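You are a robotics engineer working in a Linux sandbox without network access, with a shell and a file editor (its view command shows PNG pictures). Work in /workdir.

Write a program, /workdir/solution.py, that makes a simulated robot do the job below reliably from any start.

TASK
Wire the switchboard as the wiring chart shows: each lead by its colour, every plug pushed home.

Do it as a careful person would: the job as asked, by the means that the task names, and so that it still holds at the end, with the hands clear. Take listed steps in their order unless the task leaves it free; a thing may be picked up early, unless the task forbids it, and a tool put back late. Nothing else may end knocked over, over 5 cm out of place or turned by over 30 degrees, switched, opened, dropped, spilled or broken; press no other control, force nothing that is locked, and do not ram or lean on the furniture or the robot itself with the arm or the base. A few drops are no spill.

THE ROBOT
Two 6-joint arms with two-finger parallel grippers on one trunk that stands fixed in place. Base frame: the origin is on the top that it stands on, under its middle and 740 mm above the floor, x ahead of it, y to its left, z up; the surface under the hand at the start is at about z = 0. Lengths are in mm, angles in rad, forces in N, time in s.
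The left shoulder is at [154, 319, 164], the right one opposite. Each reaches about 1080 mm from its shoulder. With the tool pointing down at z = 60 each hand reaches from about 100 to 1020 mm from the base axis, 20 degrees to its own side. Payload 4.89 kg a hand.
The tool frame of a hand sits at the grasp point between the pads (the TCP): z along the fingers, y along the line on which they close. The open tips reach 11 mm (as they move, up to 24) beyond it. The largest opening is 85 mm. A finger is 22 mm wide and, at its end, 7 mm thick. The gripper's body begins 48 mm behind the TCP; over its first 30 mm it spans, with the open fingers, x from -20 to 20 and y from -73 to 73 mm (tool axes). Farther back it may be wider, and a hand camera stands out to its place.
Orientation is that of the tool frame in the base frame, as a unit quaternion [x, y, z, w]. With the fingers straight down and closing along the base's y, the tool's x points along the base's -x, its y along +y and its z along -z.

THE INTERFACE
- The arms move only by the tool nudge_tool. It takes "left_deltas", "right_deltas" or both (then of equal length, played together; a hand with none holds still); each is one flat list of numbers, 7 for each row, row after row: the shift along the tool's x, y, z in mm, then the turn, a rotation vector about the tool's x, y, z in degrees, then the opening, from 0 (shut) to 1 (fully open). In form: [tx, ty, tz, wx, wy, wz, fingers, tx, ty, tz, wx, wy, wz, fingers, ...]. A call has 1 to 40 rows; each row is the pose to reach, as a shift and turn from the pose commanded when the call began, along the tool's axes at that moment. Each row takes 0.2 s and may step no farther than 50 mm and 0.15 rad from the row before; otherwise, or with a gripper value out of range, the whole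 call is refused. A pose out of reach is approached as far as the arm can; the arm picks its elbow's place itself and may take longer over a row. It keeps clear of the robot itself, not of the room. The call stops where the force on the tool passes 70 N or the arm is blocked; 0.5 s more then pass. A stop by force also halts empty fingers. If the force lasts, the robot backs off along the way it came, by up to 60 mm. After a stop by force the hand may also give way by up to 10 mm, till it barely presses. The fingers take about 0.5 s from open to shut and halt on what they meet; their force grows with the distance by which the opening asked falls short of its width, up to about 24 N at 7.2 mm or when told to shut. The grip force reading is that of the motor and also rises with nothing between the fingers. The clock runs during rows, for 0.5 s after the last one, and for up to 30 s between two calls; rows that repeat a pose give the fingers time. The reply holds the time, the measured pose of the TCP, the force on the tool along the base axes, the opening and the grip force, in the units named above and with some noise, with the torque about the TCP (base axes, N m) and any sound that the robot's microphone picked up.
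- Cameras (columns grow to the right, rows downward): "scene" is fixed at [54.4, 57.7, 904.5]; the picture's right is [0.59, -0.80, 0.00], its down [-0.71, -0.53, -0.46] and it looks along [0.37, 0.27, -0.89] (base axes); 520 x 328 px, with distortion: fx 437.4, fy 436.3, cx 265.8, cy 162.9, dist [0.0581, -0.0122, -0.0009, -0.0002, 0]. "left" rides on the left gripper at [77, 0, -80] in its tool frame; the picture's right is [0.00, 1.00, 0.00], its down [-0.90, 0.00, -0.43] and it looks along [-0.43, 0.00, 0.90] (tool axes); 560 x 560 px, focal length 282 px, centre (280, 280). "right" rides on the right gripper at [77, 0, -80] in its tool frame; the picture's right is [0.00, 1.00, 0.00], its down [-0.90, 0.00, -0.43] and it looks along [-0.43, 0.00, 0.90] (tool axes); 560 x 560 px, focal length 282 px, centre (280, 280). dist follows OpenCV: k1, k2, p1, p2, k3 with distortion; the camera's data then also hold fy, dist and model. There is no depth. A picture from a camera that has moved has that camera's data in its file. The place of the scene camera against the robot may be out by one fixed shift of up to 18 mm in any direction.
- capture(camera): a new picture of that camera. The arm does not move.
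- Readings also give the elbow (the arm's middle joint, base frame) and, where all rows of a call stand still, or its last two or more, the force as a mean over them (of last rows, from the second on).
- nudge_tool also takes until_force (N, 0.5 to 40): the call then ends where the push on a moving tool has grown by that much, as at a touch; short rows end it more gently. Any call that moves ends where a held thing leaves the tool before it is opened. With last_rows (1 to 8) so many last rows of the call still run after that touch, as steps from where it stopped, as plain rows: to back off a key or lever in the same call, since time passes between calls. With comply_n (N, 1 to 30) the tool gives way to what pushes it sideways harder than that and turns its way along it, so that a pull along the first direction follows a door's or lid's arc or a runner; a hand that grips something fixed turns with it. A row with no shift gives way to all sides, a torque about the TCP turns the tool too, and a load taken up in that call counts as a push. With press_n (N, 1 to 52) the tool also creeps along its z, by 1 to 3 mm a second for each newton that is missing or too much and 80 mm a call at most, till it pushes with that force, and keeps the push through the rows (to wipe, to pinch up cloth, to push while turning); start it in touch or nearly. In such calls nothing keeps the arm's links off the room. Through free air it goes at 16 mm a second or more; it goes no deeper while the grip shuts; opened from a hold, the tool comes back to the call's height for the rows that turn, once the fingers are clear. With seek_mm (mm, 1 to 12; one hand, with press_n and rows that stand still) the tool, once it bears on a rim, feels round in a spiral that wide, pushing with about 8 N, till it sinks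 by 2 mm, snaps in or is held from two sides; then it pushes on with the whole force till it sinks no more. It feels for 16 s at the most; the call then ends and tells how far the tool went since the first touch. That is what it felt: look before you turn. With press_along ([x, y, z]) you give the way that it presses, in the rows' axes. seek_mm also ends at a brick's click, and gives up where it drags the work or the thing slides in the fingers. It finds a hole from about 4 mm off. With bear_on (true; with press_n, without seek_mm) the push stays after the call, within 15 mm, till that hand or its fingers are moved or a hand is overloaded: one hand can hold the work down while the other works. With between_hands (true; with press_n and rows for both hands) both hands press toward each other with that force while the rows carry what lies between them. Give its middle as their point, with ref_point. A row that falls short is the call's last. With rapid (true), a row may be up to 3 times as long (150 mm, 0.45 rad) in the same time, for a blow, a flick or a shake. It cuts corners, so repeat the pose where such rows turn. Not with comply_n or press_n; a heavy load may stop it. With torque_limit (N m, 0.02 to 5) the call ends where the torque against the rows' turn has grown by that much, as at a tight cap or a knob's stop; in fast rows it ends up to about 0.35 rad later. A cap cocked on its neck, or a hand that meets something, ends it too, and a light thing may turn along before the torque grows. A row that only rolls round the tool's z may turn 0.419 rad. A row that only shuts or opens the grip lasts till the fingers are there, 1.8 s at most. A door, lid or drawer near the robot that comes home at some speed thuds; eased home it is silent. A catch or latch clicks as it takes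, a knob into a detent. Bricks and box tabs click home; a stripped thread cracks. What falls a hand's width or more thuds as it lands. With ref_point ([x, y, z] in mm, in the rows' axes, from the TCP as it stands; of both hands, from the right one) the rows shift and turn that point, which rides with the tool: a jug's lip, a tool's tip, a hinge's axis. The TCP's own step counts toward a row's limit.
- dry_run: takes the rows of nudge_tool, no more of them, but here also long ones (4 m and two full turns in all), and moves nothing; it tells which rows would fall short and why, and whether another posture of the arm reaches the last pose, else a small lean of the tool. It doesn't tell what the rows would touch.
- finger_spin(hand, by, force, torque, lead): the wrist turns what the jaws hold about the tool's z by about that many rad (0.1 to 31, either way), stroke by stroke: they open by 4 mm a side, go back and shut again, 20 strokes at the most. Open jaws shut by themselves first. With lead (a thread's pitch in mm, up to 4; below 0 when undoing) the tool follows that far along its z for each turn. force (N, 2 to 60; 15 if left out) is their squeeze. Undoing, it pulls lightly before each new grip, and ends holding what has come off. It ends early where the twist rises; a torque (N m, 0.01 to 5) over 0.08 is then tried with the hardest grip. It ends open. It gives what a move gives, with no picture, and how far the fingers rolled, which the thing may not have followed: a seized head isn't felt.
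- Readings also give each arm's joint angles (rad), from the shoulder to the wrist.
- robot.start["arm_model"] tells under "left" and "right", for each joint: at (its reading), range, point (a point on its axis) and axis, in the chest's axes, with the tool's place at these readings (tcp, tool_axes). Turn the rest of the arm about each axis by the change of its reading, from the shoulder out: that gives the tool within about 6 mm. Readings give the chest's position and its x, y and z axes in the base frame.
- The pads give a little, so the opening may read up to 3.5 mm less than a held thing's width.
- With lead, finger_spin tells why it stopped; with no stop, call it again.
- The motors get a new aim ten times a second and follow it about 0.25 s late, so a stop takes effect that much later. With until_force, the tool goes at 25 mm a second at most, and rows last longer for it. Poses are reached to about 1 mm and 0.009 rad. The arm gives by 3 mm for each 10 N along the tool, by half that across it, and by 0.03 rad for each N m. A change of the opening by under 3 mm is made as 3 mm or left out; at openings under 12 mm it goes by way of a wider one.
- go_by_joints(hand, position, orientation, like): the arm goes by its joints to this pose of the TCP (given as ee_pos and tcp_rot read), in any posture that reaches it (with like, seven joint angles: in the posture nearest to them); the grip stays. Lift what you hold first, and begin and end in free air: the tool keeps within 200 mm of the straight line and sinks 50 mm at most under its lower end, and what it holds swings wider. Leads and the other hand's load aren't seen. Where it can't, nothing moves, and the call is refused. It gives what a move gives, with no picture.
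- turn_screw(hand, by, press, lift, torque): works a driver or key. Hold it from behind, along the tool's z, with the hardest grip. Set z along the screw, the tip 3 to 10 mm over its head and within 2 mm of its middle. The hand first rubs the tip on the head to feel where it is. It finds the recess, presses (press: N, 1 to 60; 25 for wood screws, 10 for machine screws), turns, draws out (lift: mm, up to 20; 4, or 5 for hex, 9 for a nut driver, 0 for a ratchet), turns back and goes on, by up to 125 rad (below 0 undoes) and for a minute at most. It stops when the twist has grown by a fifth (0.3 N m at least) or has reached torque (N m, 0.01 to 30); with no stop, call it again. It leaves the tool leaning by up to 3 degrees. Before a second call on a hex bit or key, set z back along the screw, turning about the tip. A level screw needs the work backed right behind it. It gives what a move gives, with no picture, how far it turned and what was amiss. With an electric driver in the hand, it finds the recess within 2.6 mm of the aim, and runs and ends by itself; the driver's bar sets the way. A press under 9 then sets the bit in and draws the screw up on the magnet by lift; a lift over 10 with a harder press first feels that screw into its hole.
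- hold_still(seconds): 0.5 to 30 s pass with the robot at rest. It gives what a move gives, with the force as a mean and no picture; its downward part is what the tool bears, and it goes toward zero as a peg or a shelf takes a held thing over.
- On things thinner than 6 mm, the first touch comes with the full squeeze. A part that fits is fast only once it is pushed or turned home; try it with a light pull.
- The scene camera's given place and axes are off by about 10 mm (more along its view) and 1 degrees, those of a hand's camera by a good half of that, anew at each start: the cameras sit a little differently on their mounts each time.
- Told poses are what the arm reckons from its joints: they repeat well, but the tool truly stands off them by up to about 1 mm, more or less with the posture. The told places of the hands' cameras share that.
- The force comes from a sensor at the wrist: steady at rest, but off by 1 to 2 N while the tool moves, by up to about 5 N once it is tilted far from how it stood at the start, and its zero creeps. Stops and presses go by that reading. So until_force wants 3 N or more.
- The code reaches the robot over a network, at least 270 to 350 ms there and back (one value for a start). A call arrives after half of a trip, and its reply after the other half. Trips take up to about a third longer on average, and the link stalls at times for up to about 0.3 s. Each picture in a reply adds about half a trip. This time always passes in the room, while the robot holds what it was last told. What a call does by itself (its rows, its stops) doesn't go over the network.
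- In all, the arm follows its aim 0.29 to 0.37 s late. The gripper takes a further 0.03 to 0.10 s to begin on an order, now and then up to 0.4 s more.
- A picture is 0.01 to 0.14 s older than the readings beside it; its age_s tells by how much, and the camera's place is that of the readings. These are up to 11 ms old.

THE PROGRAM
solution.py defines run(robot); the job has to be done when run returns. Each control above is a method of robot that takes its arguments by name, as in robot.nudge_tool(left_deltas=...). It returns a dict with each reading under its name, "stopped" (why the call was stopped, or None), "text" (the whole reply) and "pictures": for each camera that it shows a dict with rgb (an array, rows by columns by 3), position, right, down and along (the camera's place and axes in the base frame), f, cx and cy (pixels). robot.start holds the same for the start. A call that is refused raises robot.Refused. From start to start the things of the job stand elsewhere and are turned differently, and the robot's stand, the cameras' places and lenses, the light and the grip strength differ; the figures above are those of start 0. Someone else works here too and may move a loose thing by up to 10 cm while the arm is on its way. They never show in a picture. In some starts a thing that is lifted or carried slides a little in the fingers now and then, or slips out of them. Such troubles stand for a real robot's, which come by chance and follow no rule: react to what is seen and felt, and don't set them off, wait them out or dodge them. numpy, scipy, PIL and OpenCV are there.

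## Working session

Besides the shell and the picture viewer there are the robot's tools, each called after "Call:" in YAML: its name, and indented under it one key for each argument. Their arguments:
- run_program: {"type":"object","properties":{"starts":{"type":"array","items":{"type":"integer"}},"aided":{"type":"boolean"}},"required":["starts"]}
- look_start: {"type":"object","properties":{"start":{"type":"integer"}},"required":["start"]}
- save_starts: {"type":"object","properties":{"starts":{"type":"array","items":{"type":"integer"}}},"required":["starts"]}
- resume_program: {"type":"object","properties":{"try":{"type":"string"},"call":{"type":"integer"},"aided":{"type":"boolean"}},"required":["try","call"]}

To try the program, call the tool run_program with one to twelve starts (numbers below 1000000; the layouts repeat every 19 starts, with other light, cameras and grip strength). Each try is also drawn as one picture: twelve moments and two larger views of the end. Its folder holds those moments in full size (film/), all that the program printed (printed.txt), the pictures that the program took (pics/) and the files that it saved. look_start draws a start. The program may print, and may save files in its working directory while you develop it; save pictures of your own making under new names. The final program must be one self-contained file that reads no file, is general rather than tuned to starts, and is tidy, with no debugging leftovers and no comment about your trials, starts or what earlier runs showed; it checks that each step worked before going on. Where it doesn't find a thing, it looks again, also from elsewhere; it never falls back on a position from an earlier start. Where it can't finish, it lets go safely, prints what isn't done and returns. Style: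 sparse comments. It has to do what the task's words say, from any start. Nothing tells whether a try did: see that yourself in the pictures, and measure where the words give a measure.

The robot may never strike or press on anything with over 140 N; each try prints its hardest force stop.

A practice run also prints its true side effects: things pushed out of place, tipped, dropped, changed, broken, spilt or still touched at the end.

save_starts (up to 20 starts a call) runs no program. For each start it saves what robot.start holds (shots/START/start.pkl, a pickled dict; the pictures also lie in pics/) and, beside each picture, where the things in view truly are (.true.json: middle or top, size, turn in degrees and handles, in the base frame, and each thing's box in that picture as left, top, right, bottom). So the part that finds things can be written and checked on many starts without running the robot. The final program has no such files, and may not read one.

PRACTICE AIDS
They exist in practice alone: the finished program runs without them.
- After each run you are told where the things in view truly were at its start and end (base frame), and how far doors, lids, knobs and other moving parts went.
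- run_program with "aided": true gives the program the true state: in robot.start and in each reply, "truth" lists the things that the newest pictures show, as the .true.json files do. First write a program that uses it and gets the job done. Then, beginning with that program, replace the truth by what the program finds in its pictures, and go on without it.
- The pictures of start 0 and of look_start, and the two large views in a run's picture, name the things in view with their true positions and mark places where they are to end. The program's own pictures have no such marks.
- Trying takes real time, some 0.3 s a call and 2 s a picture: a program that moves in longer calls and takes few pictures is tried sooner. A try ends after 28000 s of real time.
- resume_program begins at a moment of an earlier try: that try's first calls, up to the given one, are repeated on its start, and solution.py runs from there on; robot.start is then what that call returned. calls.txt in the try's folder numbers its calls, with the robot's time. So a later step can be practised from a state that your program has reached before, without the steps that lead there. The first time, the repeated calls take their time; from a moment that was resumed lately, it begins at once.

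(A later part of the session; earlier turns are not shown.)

View /workdir/v/m1.png

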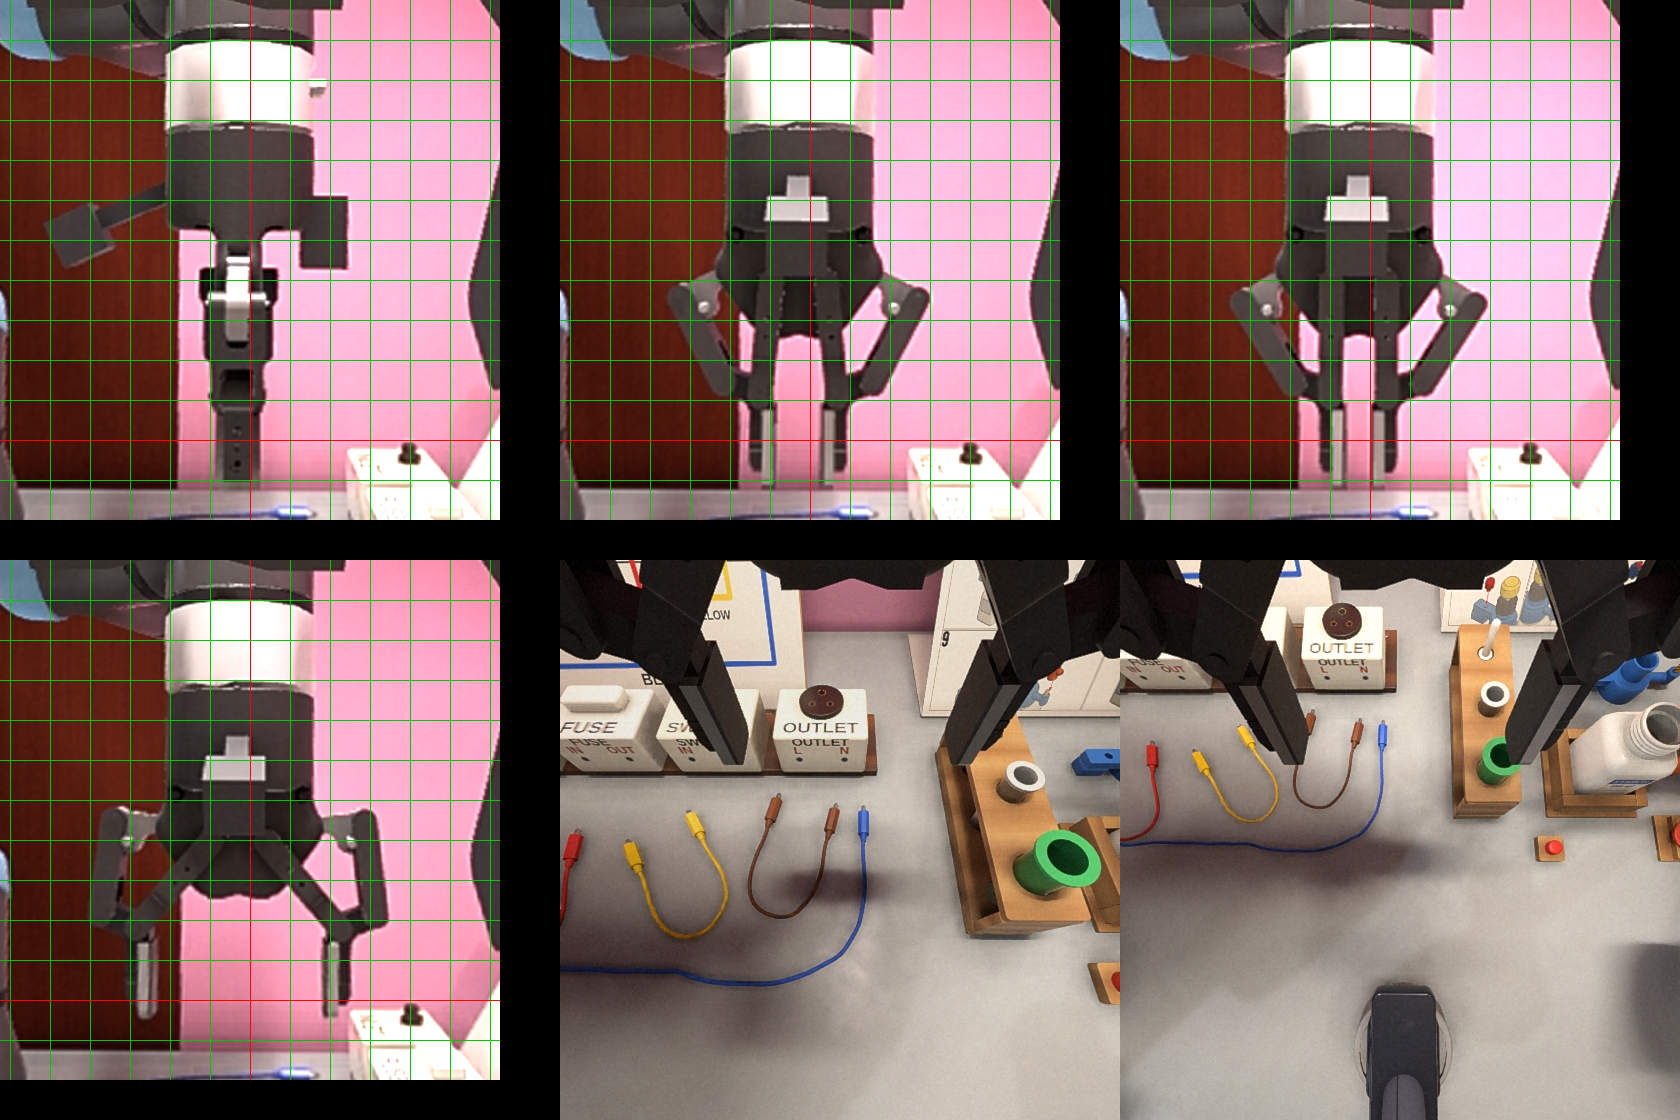

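```bash
cd /workdir && cat dev/p1_core.py && ls runs dev
```

```text
"""Wires the switchboard by its chart with the left hand. Lengths are in mm, angles in degrees."""
import itertools

import cv2
import numpy as np
from scipy import ndimage
from scipy.optimize import least_squares
from scipy.spatial.transform import Rotation

COLOURS = ("brown", "red", "yellow", "blue")
UP = np.array([0.0, 0.0, 1.0])

# Switchboard: sockets from left to right along the row, and heights over the table.
SOCKET_ROW = np.array([205.0, 155.0, 85.0, 35.0, -35.0, -85.0, -155.0, -205.0])
SOCKET_HEIGHT = 36.0

# Plug, along its axis from the middle of its body.
BODY_HALF, BODY_RADIUS, PIN_TIP, BOOT_END = 14.0, 6.0, 24.0, -22.0

# Hand, in the tool frame.
CAMERA_PLACE = np.array([77.0, 0.0, -80.0])
FINGER_REACH = 24.0


class Trouble(Exception):
    """A step did not work out."""


def unit(v):
    return np.asarray(v, float) / np.linalg.norm(v)


def direction(heading, pitch=0.0):
    h, p = np.radians([heading, pitch])
    return np.array([np.cos(h) * np.cos(p), np.sin(h) * np.cos(p), np.sin(p)])


def heading_of(v):
    return float(np.degrees(np.arctan2(v[1], v[0])))


def wrap(angle):
    return (angle + 180.0) % 360.0 - 180.0


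def orient(heading=0.0, tilt=0.0, roll=0.0):
    """Tool axes with the fingers down; tilt swings the wrist back, roll swings it to the right."""
    turn = Rotation.from_euler("ZXY", [heading, roll, -tilt], degrees=True)
    return turn.as_matrix() @ np.diag([-1.0, 1.0, -1.0])


class View:
    """A hand camera's picture, with the told camera pose corrected by the mount's error."""

    def __init__(self, picture, mount):
        self.picture = picture
        self.rgb = picture["rgb"]
        self.f = picture["f"]
        self.centre = np.array([picture["cx"], picture["cy"]]) - 0.5
        self.told_axes = np.stack([picture[k] for k in ("right", "down", "along")], axis=1)
        self.set_mount(mount)

    def set_mount(self, mount):
        self.position = np.array(self.picture["position"]) + self.told_axes @ mount[3:]
        self.axes = self.told_axes @ Rotation.from_rotvec(mount[:3], degrees=True).as_matrix()

    def project(self, points):
        q = (np.asarray(points) - self.position) @ self.axes
        return self.centre + self.f * q[..., :2] / np.maximum(q[..., 2:], 1e-3)

    def on_level(self, pixels, z):
        n = (np.asarray(pixels, float) - self.centre) / self.f
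        rays = np.concatenate([n, np.ones_like(n[..., :1])], axis=-1) @ self.axes.T
        return self.position + rays * (z - self.position[2]) / np.minimum(rays[..., 2:], -1e-3)


class Arm:
    """Moves one hand through poses given in the base frame."""

    def __init__(self, robot, side):
        self.robot, self.side = robot, side
        self.reading = robot.start
        self.model = robot.start["arm_model"][side]
        self.chest = np.array(robot.start["chest position"], float)
        self.opening = 85.0
        self.mount = np.zeros(6)

    @property
    def p(self):
        return np.array(self.reading[self.side + "_ee_pos"], float)

    @property
    def R(self):
        return Rotation.from_quat(self.reading[self.side + "_tcp_rot"]).as_matrix()

    @property
    def force(self):
        return np.array(self.reading[self.side + "_contact_force"], float)

    @property
    def width(self):
        return self.reading[self.side + "_width"]

    def rows(self, poses):
        p0, R0 = self.p, self.R
        rows = [[*(R0.T @ (p - p0)), *Rotation.from_matrix(R0.T @ R).as_rotvec(degrees=True), self.opening / 85.0]
                for p, R in poses]
        return {self.side + "_deltas": [float(v) for row in rows for v in row]}

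    def nudge(self, poses, **options):
        self.reading = self.robot.nudge_tool(**self.rows(poses), **options)
        return self.reading

    def steps(self, path, step, turn=7.0):
        poses, (p0, R0) = [], (self.p, self.R)
        for p, R in path:
            w = Rotation.from_matrix(R0.T @ R).as_rotvec()
            n = int(np.ceil(max(np.linalg.norm(p - p0) / step, np.degrees(np.linalg.norm(w)) / turn, 1)))
            poses += [(p0 + (p - p0) * k / n, R0 @ Rotation.from_rotvec(w * k / n).as_matrix())
                      for k in range(1, n + 1)]
            p0, R0 = p, R
        return poses

    def follow(self, path, step=35.0):
        poses = self.steps(path, step)
        for k in range(0, len(poses), 40):
            reply = self.nudge(poses[k:k + 40])
            if reply["stopped"] or np.linalg.norm(self.p - poses[k:k + 40][-1][0]) > 8:
                raise Trouble("the hand did not get where it was sent")

    def go(self, p, R=None, step=35.0):
        self.follow([(np.asarray(p, float), self.R if R is None else R)], step)

    def settle(self, p, R, tolerance=0.6):
        for _ in range(3):
            if np.linalg.norm(self.p - p) < tolerance:
                break
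            self.go(p, R)

    def feel(self, p, R, force, step=2.0):
        """Goes toward a pose; tells whether something was touched on the way."""
        poses = self.steps([(p, R)], max(step, np.linalg.norm(p - self.p) / 39))
        return bool(self.nudge(poses, until_force=force)["stopped"])

    def set_fingers(self, opening):
        self.opening = opening
        self.nudge([(self.p, self.R)] * (1 if opening == 0 else 3))

    def can_follow(self, path):
        return "every row is in reach" in self.robot.dry_run(**self.rows(self.steps(path, 200.0, 90.0)))["text"]

    def look(self):
        return View(self.robot.capture(camera=self.side)["pictures"][self.side], self.mount)

    def joint_points(self, p, R):
        """A point on each joint's axis with the tool at this pose."""
        m = self.model
        q = np.array(self.reading[self.side + "_joint angles"], float)
        for _ in range(40):
            turn, shift, points, axes = np.eye(3), self.chest, [], []
            for point, axis, angle in zip(np.array(m["point"]), np.array(m["axis"]), q - m["at"]):
                points.append(turn @ point + shift)
                axes.append(turn @ axis)
                own = Rotation.from_rotvec(axis * angle).as_matrix()
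                turn, shift = turn @ own, shift + turn @ (point - own @ point)
            tcp, points, axes = turn @ m["tcp"] + shift, np.array(points), np.array(axes)
            twist = Rotation.from_matrix(R @ (turn @ np.array(m["tool_axes"]).T).T).as_rotvec()
            error = np.r_[p - tcp, 300 * twist]
            if np.linalg.norm(error) < 0.5:
                return points
            J = np.hstack([np.cross(axes, tcp - points), 300 * axes]).T
            dq = np.linalg.solve(J.T @ J + 25 * np.eye(len(q)), J.T @ error)
            q = q + dq / max(1.0, np.abs(dq).max() / 0.4)
        return None


def dark_dots(view):
    """Middles of the small, dark, filled ellipses in a picture."""
    grey = cv2.GaussianBlur(view.rgb.astype(np.float32).mean(axis=2), (0, 0), 0.6)
    ground = cv2.morphologyEx(grey, cv2.MORPH_CLOSE, cv2.getStructuringElement(cv2.MORPH_ELLIPSE, (21, 21)))
    dark = 1 - grey / (ground + 1)
    count, labels, stats, _ = cv2.connectedComponentsWithStats((dark > 0.3).astype(np.uint8))
    dots = []
    for i in range(1, count):
        x, y, w, h, area = stats[i]
        if not 8 <= area <= 300 or min(x, y) < 3 or x + w > grey.shape[1] - 3 or y + h > grey.shape[0] - 3:
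            continue
        box = np.s_[y - 3:y + h + 3, x - 3:x + w + 3]
        blob = (labels[box] == i).astype(np.uint8)
        spread = np.linalg.eigvalsh(np.cov(np.nonzero(blob)) + np.eye(2) / 12)
        if area < 0.9 * 4 * np.pi * np.sqrt(spread.prod()) or spread[1] > 9 * spread[0]:
            continue
        row, column = ndimage.center_of_mass(np.clip(dark[box] - 0.12, 0, None) * cv2.dilate(blob, np.ones((3, 3))))
        dots.append((x - 3 + column, y - 3 + row))
    return np.array(dots).reshape(-1, 2)


def find_socket_row(view):
    """The eight sockets, from the robot's left to its right, or None."""
    points = view.on_level(dark_dots(view), SOCKET_HEIGHT)
    span = SOCKET_ROW[0] - SOCKET_ROW[-1]
    best, row = 3.0, None
        if a[1] > b[1] and abs(np.linalg.norm(a - b) / span - 1) < 0.15:
            expected = (a + b) / 2 + np.outer(SOCKET_ROW / span, a - b)
            misses = np.sort(np.linalg.norm(expected[:, None] - points, axis=2).min(axis=1))
            if misses[-2] < best:
                best, row = misses[-2], expected
    return row


def calibrate(views, sockets):
    """Fits the camera's mount and the sockets' places to the dots in views from several sides."""
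    dots = [dark_dots(v) for v in views]
    x = np.r_[np.zeros(6), sockets.ravel()]
    for gate in (16.0, 6.0, 2.0, 1.2):
        matches = []
        for view, found in zip(views, dots):
            view.set_mount(x[:6])
            gaps = np.linalg.norm(view.project(x[6:].reshape(8, 3))[:, None] - found, axis=2)
            seen = np.flatnonzero(gaps.min(axis=1, initial=99.0) < gate)
            if len(seen):
                matches.append((view, seen, found[gaps[seen].argmin(axis=1)]))

        def errors(x):
            places = x[6:].reshape(8, 3)
            out = [x[:3] * 0.2, x[3:6] * 0.02]
            for view, seen, pixels in matches:
                view.set_mount(x[:6])
                out.append((view.project(places[seen]) - pixels).ravel())
            straight = places.mean(axis=0) + np.outer(SOCKET_ROW, unit(places[0] - places[-1]))
            return np.concatenate(out + [0.5 * (places - straight).ravel()])

        x = least_squares(errors, x, loss="cauchy", f_scale=gate / 3).x
    if sum(len(seen) for _, seen, _ in matches) < 25 or len(matches) < 5:
        raise Trouble("the sockets were not seen well enough")
    return x[:6], x[6:].reshape(8, 3)
dev:
aided1.py
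ba0.py
base.py
geo.py
kin.py
mont.py
p1_core.py
t1.py
t2.py

runs:
002_start1
003_start0
004_start0
005_start0
006_start0
007_start12
008_start1
009_start1
```

```bash
cd /workdir && cat dev/aided1.py && cat dev/mont.py dev/geo.py && ls runs/009_start1 && cat runs/009_start1/calls.txt | tail -20
```

```text
import pickle
def run(robot):
    L, Rr = Arm(robot,'left'), Arm(robot,'right')
    log=[]
    last={}
    def shot(tag):
        r=robot.capture(camera='left'); v=View(r['pictures']['left'],L.mount)
        log.append(dict(tag=tag,pic=r['pictures']['left'],truth=r['truth'],p=L.p,R=L.R,width=L.width,mount=L.mount.copy()))
        last['t']=r['truth']; return v
    def plugs(col):
        out=[]
        for t in last['t']:
            if t['name']==col+' plug':
                a=direction(t['yaw']+90,t['tilt']-90); out.append((np.array(t['centre'])-a,a))
        return out
    def state(): print('   ',{c:[(*map(int,p),int(heading_of(a)),int(np.degrees(np.arcsin(a[2])))) for p,a in plugs(c)] for c in COLOURS})
    def inhand(col,tag):
        shot(tag); c,a=min(plugs(col),key=lambda t:np.linalg.norm(t[0]-L.p-L.R[:,2]*19))
        print('   inhand',tag,np.round(L.R.T@(c-L.p),1),np.round(L.R.T@a,2),'w',L.width,'F',L.force,'t',L.reading['time'])
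        return L.R.T@(c-L.p),L.R.T@a
    def ok(p,R):
        j=L.joint_points(p,R); return j is not None and j[4][1]<502
    def survey():
        L.opening=85
        L.go([L.p[0],min(L.p[1],400),max(L.p[2],130)],orient())
        for p in ([300,380,220],[380,255,230],[280,110,220]):
            L.go(p,orient()); shot('survey')
        state()
    def pick(col,c,a):
        h=heading_of(a); pt=c-2.5*unit([a[0],a[1],0])
        cands=sorted(itertools.product((0,5,10,-5,-10,-20,-30),(0,5,10,15,20,-12)),key=lambda t:abs(t[0])*0.8+abs(t[1]))
        for tilt,roll in cands:
            if pt[1]<25 and roll>-10: continue
            R=orient(h,tilt,roll); p=pt-R[:,2]*19
            if ok(p,R) and L.can_follow([(np.array([350,250,150.]),orient()),(p+UP*100,R),(p,R)]): break
        print('pick',col,np.round(c),round(h),tilt,roll)
        L.opening=22
        L.go(p+UP*100,R); L.go(p+UP*55,R); shot('hover')
        c2,a2=min(plugs(col),key=lambda t:np.linalg.norm(t[0]-c))
        if np.linalg.norm(c2-c)>2.5:
            print('MOVED',c,c2); state(); return False
        L.go(p+UP*18,R); L.settle(p+UP*18,R)
        L.feel(p-UP*3,R,3.5); L.go(L.p+UP*0.7,R); L.set_fingers(0); inhand(col,'grasp')
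        L.go(L.p+UP*35,R,step=15); inhand(col,'lift'); return 10<L.width<14
    def insert(col,s):
        roll=10 if s[1]>440 else 0
        R=orient(0,0,roll)
        L.follow([(np.array([min(L.p[0],370),L.p[1],max(L.p[2],80)]),L.R),(np.array([370,s[1]-4,80]),R)],step=25)
        c,a=inhand(col,'before')
        if L.width<10: L.set_fingers(22); return
        p=s-[10,0,0]-R@(c+24*a); L.go(p,R,step=20); L.settle(p,R); c,a=inhand(col,'front')
        if L.width<10: L.set_fingers(22); L.go(L.p+UP*70); return
        p=s-[3,0,0]-R@(c+24*a); L.go(p,R); L.settle(p,R)
        L.feel(p+[9,0,0],R,4,step=1); p1=L.p
        r=L.nudge([(L.p,L.R)]*3,press_n=22,press_along=list(map(float,L.R.T@[1,0,0])),seek_mm=4)
        print('   press',np.round(p1-p,1),np.round(L.p-p1,1),L.force,L.reading['left_finger_force'],[l[:150] for l in r['text'].split('\n') if not l.startswith(('left_','right_','chest','time','left joints','right joints'))])
        inhand(col,'home')
        L.go(L.p+[0.25*L.force[0],0,0]); print('   unloaded',L.force)
        L.set_fingers(22); L.go(L.p+UP*60); shot('after')
    def hang(col,to,h):
        L.go([L.p[0],L.p[1],265],step=25); inhand(col,'high')
        L.go([to[0],to[1],265],orient(h),step=25); inhand(col,'high2')
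        L.go([to[0],to[1],80],orient(h),step=20); inhand(col,'low')
    Rr.go(Rr.p+[-30,-300,30])
    L.go([350,260,280],orient()); L.go([350,260,170],orient(0,30)); v=shot('cal'); row=find_socket_row(v); print(np.round(row[[0,-1]]))
    views=[v]; o=row.mean(0)*[1,1,0]
    for p,R in (([-60,100,140],(30,10)),([-60,80,140],(-35,10)),([-60,20,110],(0,-8)),([-60,-100,140],(-35,10)),([-60,-100,140],(35,10)),([-50,-90,120],(0,35))):
        L.go(o+p,orient(*R)); views.append(shot('cal'))
    L.mount,S=calibrate(views,row); print('mount',np.round(L.mount,2)); print(np.round(S.T,1))
    L.go(o+[-40,0,300],orient(0,50)); shot('chart')
    L.go([330,0,260],orient()); shot('wide'); L.go([330,410,260],orient()); shot('wide')
    for attempt in range(3):
        survey()
        c,a=max(plugs('brown'),key=lambda t:t[0][1])
        if c[0]<230: break
        if pick('brown',c,a):
            hang('brown',(190,150),90); L.go([190,150,32]); L.set_fingers(22); L.go(L.p+UP*100); break
        L.set_fingers(22); L.go(L.p+UP*80)
    for col,k,side in (('yellow',6,-1),('yellow',5,1),('red',4,-1),('red',3,1),('blue',1,1),('brown',0,1),('brown',2,-1),('blue',7,-1)):
        for attempt in range(3):
            survey()
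            if any(np.linalg.norm(c-S[k]+[14,0,0])<3 for c,a in plugs(col)): break
            free=[(c,a) for c,a in plugs(col) if np.linalg.norm(c-S+[14,0,0],axis=1).min()>4]
            c,a=max(free,key=lambda t:side*t[0][1])
            if not pick(col,c,a):
                L.set_fingers(22); L.go(L.p+UP*80); continue
            if k==0: hang(col,(400,410),0)
            insert(col,S[k])
            if any(np.linalg.norm(c-S[k]+[14,0,0])<3 for c,a in plugs(col)): break
    survey()
    pickle.dump(log,open('log.pkl','wb'))
import sys, cv2, numpy as np
def mont(files, out, cols=3, flip=False, scale=1.0):
    ims=[]
    for f in files:
        im=cv2.imread(f) if isinstance(f,str) else f
        if flip: im=np.ascontiguousarray(im[::-1,::-1])
        if scale!=1: im=cv2.resize(im,None,fx=scale,fy=scale,interpolation=cv2.INTER_CUBIC if scale>1 else cv2.INTER_AREA)
        if isinstance(f,str): cv2.putText(im,f.split('/')[-1],(5,15),0,0.5,(0,255,0),1)
        ims.append(im)
    H=max(i.shape[0] for i in ims); W=max(i.shape[1] for i in ims)
    ims=[cv2.copyMakeBorder(i,0,H-i.shape[0],0,W-i.shape[1],cv2.BORDER_CONSTANT) for i in ims]
    while len(ims)%cols: ims.append(np.zeros_like(ims[0]))
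    cv2.imwrite(out,np.vstack([np.hstack(ims[k:k+cols]) for k in range(0,len(ims),cols)]))
if __name__=='__main__':
    mont(sys.argv[2:], sys.argv[1], flip=True)
import numpy as np, json, cv2
def load(path):
    c=json.load(open(path.replace('.png','.json')))
    for k in ('position','right','down','along'): c[k]=np.array(c[k],float)
    c['rgb']=cv2.imread(path)[:,:,::-1].copy()
    return c
def ray(c,u,v):
    d=c['along']+c['right']*(u-c['cx'])/c['f']+c['down']*(v-c['cy'])/c['f']
    return d/np.linalg.norm(d)
def proj(c,P):
    d=np.asarray(P,float)-c['position']; z=d@c['along']
    return np.stack([c['cx']+c['f']*(d@c['right'])/z, c['cy']+c['f']*(d@c['down'])/z],-1)
def tri(obs):
    A=np.zeros((3,3)); b=np.zeros(3)
    for c,u,v in obs:
        d=ray(c,u,v); M=np.eye(3)-np.outer(d,d); A+=M; b+=M@c['position']
    P=np.linalg.solve(A,b)
    return P,[np.round(proj(c,P)-[u,v],1).tolist() for c,u,v in obs]
def plane(c,u,v,axis,val):
    d=ray(c,u,v); return c['position']+d*(val-c['position'][axis])/d[axis]
calls.txt
film
film.png
log.pkl
pics
printed.txt
solution.py
279 120.9 s dry_run
280 121.4 s dry_run
281 121.8 s dry_run
282 122.2 s dry_run
283 124.1 s nudge_tool
284 125.8 s nudge_tool
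285 126.2 s capture
286 130.1 s nudge_tool
287 131.7 s nudge_tool
288 132.2 s capture
289 134.4 s nudge_tool
290 136.2 s nudge_tool
291 136.6 s capture
292 138.8 s nudge_tool
293 140.5 s nudge_tool
294 140.9 s capture
295 144.9 s nudge_tool
296 145.2 s capture
297 147.3 s nudge_tool
298 147.7 s capture
```

```bash
cd /workdir && cat runs/009_start1/printed.txt | cut -c1-300 | tail -30; ls runs/009_start1/film runs/009_start1/pics; wc -l runs/009_start1/calls.txt; grep -c dry_run runs/009_start1/calls.txt
```

```text
  50 .......
 100 .......
 150 .......
 200 XX.....
 250 XXXXX..
 300 XXXXXX.
 350 XXXXXX.
z 265 h 0
-100 .......
 -50 .......
   0 .......
  50 .......
 100 .......
 150 .......
 200 .......
 250 .......
 300 .......
 350 XXX....
z 265 h 90
-100 .......
 -50 .......
   0 .......
  50 .......
 100 .......
 150 .......
 200 .......
 250 .......
 300 .......
 350 XXX....
{" the arm would meet the robot's body", ' the arm would meet the other arm'}
runs/009_start1/film:
00_0s.png
01_11s.png
02_27s.png
03_38s.png
04_53s.png
05_64s.png
06_79s.png
07_90s.png
08_106s.png
09_117s.png
10_139s.png
11_148s.png

runs/009_start1/pics:
000_left.json
000_left.png
000_right.json
000_right.png
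000_scene.json
000_scene.png
308_right.json
308_right.png
312_right.json
312_right.png
315_right.json
315_right.png
319_right.json
319_right.png
321_left.json
321_left.png
324_left.json
324_left.png
298 runs/009_start1/calls.txt
280
```

View /workdir/runs/009_start1/film.png

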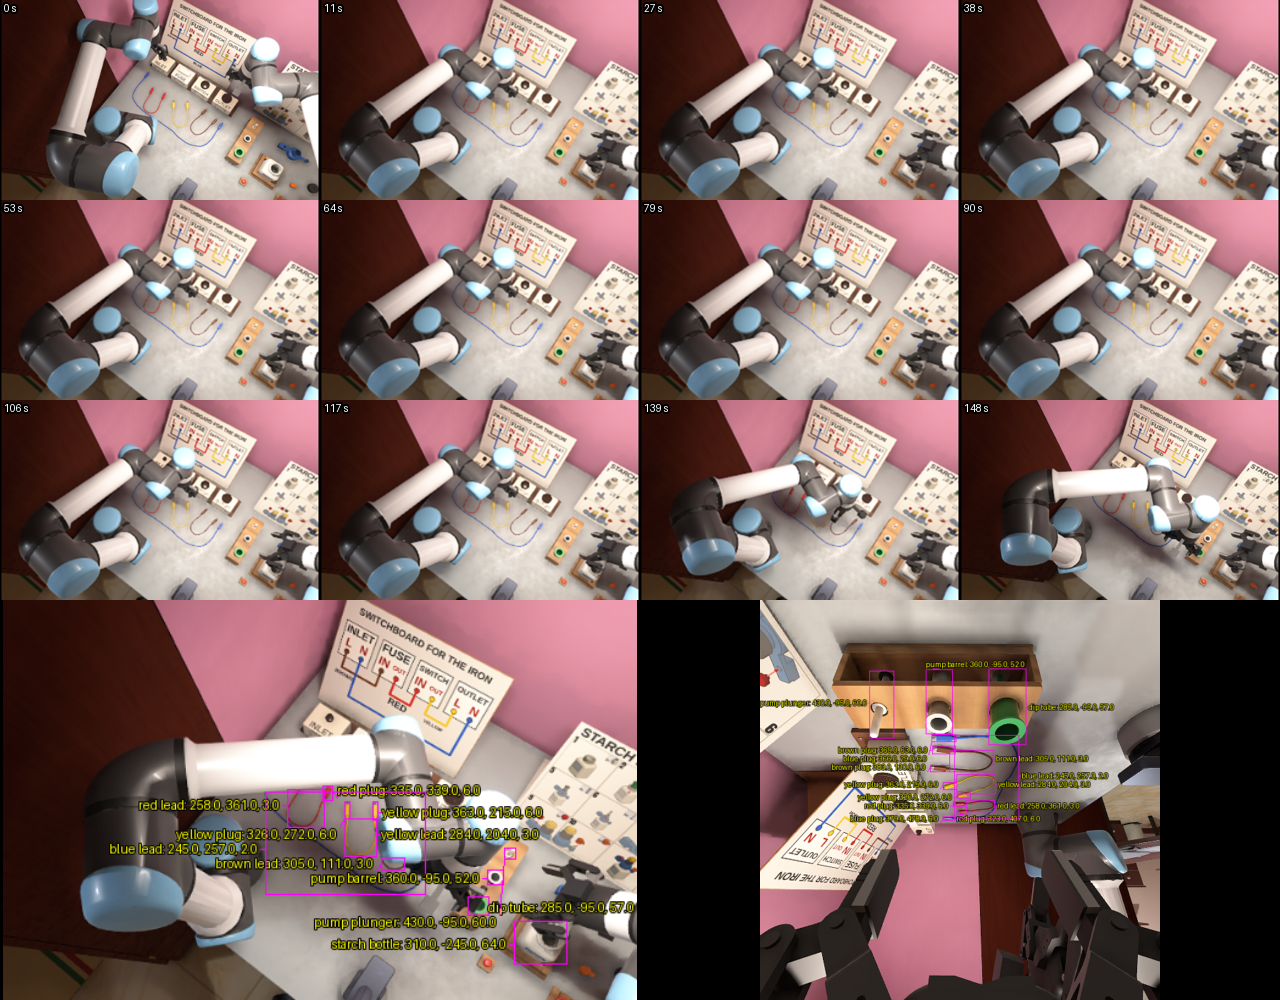

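```bash
cd /workdir && python3 dev/mont.py v/m.png runs/009_start1/pics/308_right.png runs/009_start1/pics/312_right.png runs/009_start1/pics/315_right.png runs/009_start1/pics/319_right.png runs/009_start1/pics/321_left.png runs/009_start1/pics/324_left.png; cat dev/t2.py; tail -5 runs/008_start1/calls.txt; tail -20 runs/008_start1/printed.txt | cut -c1-250
```

```text
import pickle
def run(robot):
    L, Rr = Arm(robot,'left'), Arm(robot,'right')
    Rr.go([330,-150,260],orient(90,40))
    L.go([350,250,200],orient())
    why=set()
    for z in (26,265):
      for h in (0,90):
        print('z',z,'h',h)
        for y in range(-100,351,50):
            line=''
            for x in range(120,301,30):
                t=robot.dry_run(**L.rows([(np.array([350.,max(y,0),max(z,150)]),orient(h)),(np.array([x,y,max(z,150)],float),orient(h)),(np.array([x,y,z],float),orient(h))]))['text']
                line+='.' if 'every row' in t else 'X'
                if 'every row' not in t: why.add(t.split(':')[2].split(';')[0])
            print('%4d'%y,line)
    print(why)
    pics=[]
    for h,o in ((0,22),(90,22),(90,12),(90,85)):
        L.opening=o; L.go([330,130,170],orient(h)); L.set_fingers(o); pics.append((Rr.look().picture,L.p,L.R))
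    L.go([300,50,200],orient()); pics.append((L.look().picture,L.p,L.R))
    L.go([220,0,260],orient(0,-15)); pics.append((L.look().picture,L.p,L.R))
    pickle.dump(pics,open('log.pkl','wb'))
40 62.7 s nudge_tool
41 63.1 s capture
42 66.2 s nudge_tool
43 66.6 s capture
44 70.3 s nudge_tool
   inhand grasp [-2.5 -0.2 19.1] [-1. -0.  0.] w 12.0 F [-0.3  0.1  0.2] t 60.4
   inhand lift [-2.7 -0.3 19. ] [-1. -0.  0.] w 12.0 F [ 0.2  0.1 -0.9] t 62.7
   inhand high [-2.4  0.1 18.5] [-1. -0.  0.] w 12.0 F [-0.4 -0.1 -0.7] t 66.2
Traceback (most recent call last):
  File "solution.py", line 315, in run
    hang('brown',(190,150),90); L.go([190,150,32]); L.set_fingers(22); L.go(L.p+UP*100); break
    ~~~~^^^^^^^^^^^^^^^^^^^^^^
  File "solution.py", line 300, in hang
    L.go([to[0],to[1],265],orient(h),step=25); inhand(col,'high2')
    ~~~~^^^^^^^^^^^^^^^^^^^^^^^^^^^^^^^^^^^^^
  File "solution.py", line 132, in go
    self.follow([(np.asarray(p, float), self.R if R is None else R)], step)
    ~~~~~~~~~~~^^^^^^^^^^^^^^^^^^^^^^^^^^^^^^^^^^^^^^^^^^^^^^^^^^^^^^^^^^^^
  File "solution.py", line 129, in follow
    raise Trouble("the hand did not get where it was sent")
<run_path>.Trouble: the hand did not get where it was sent
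```

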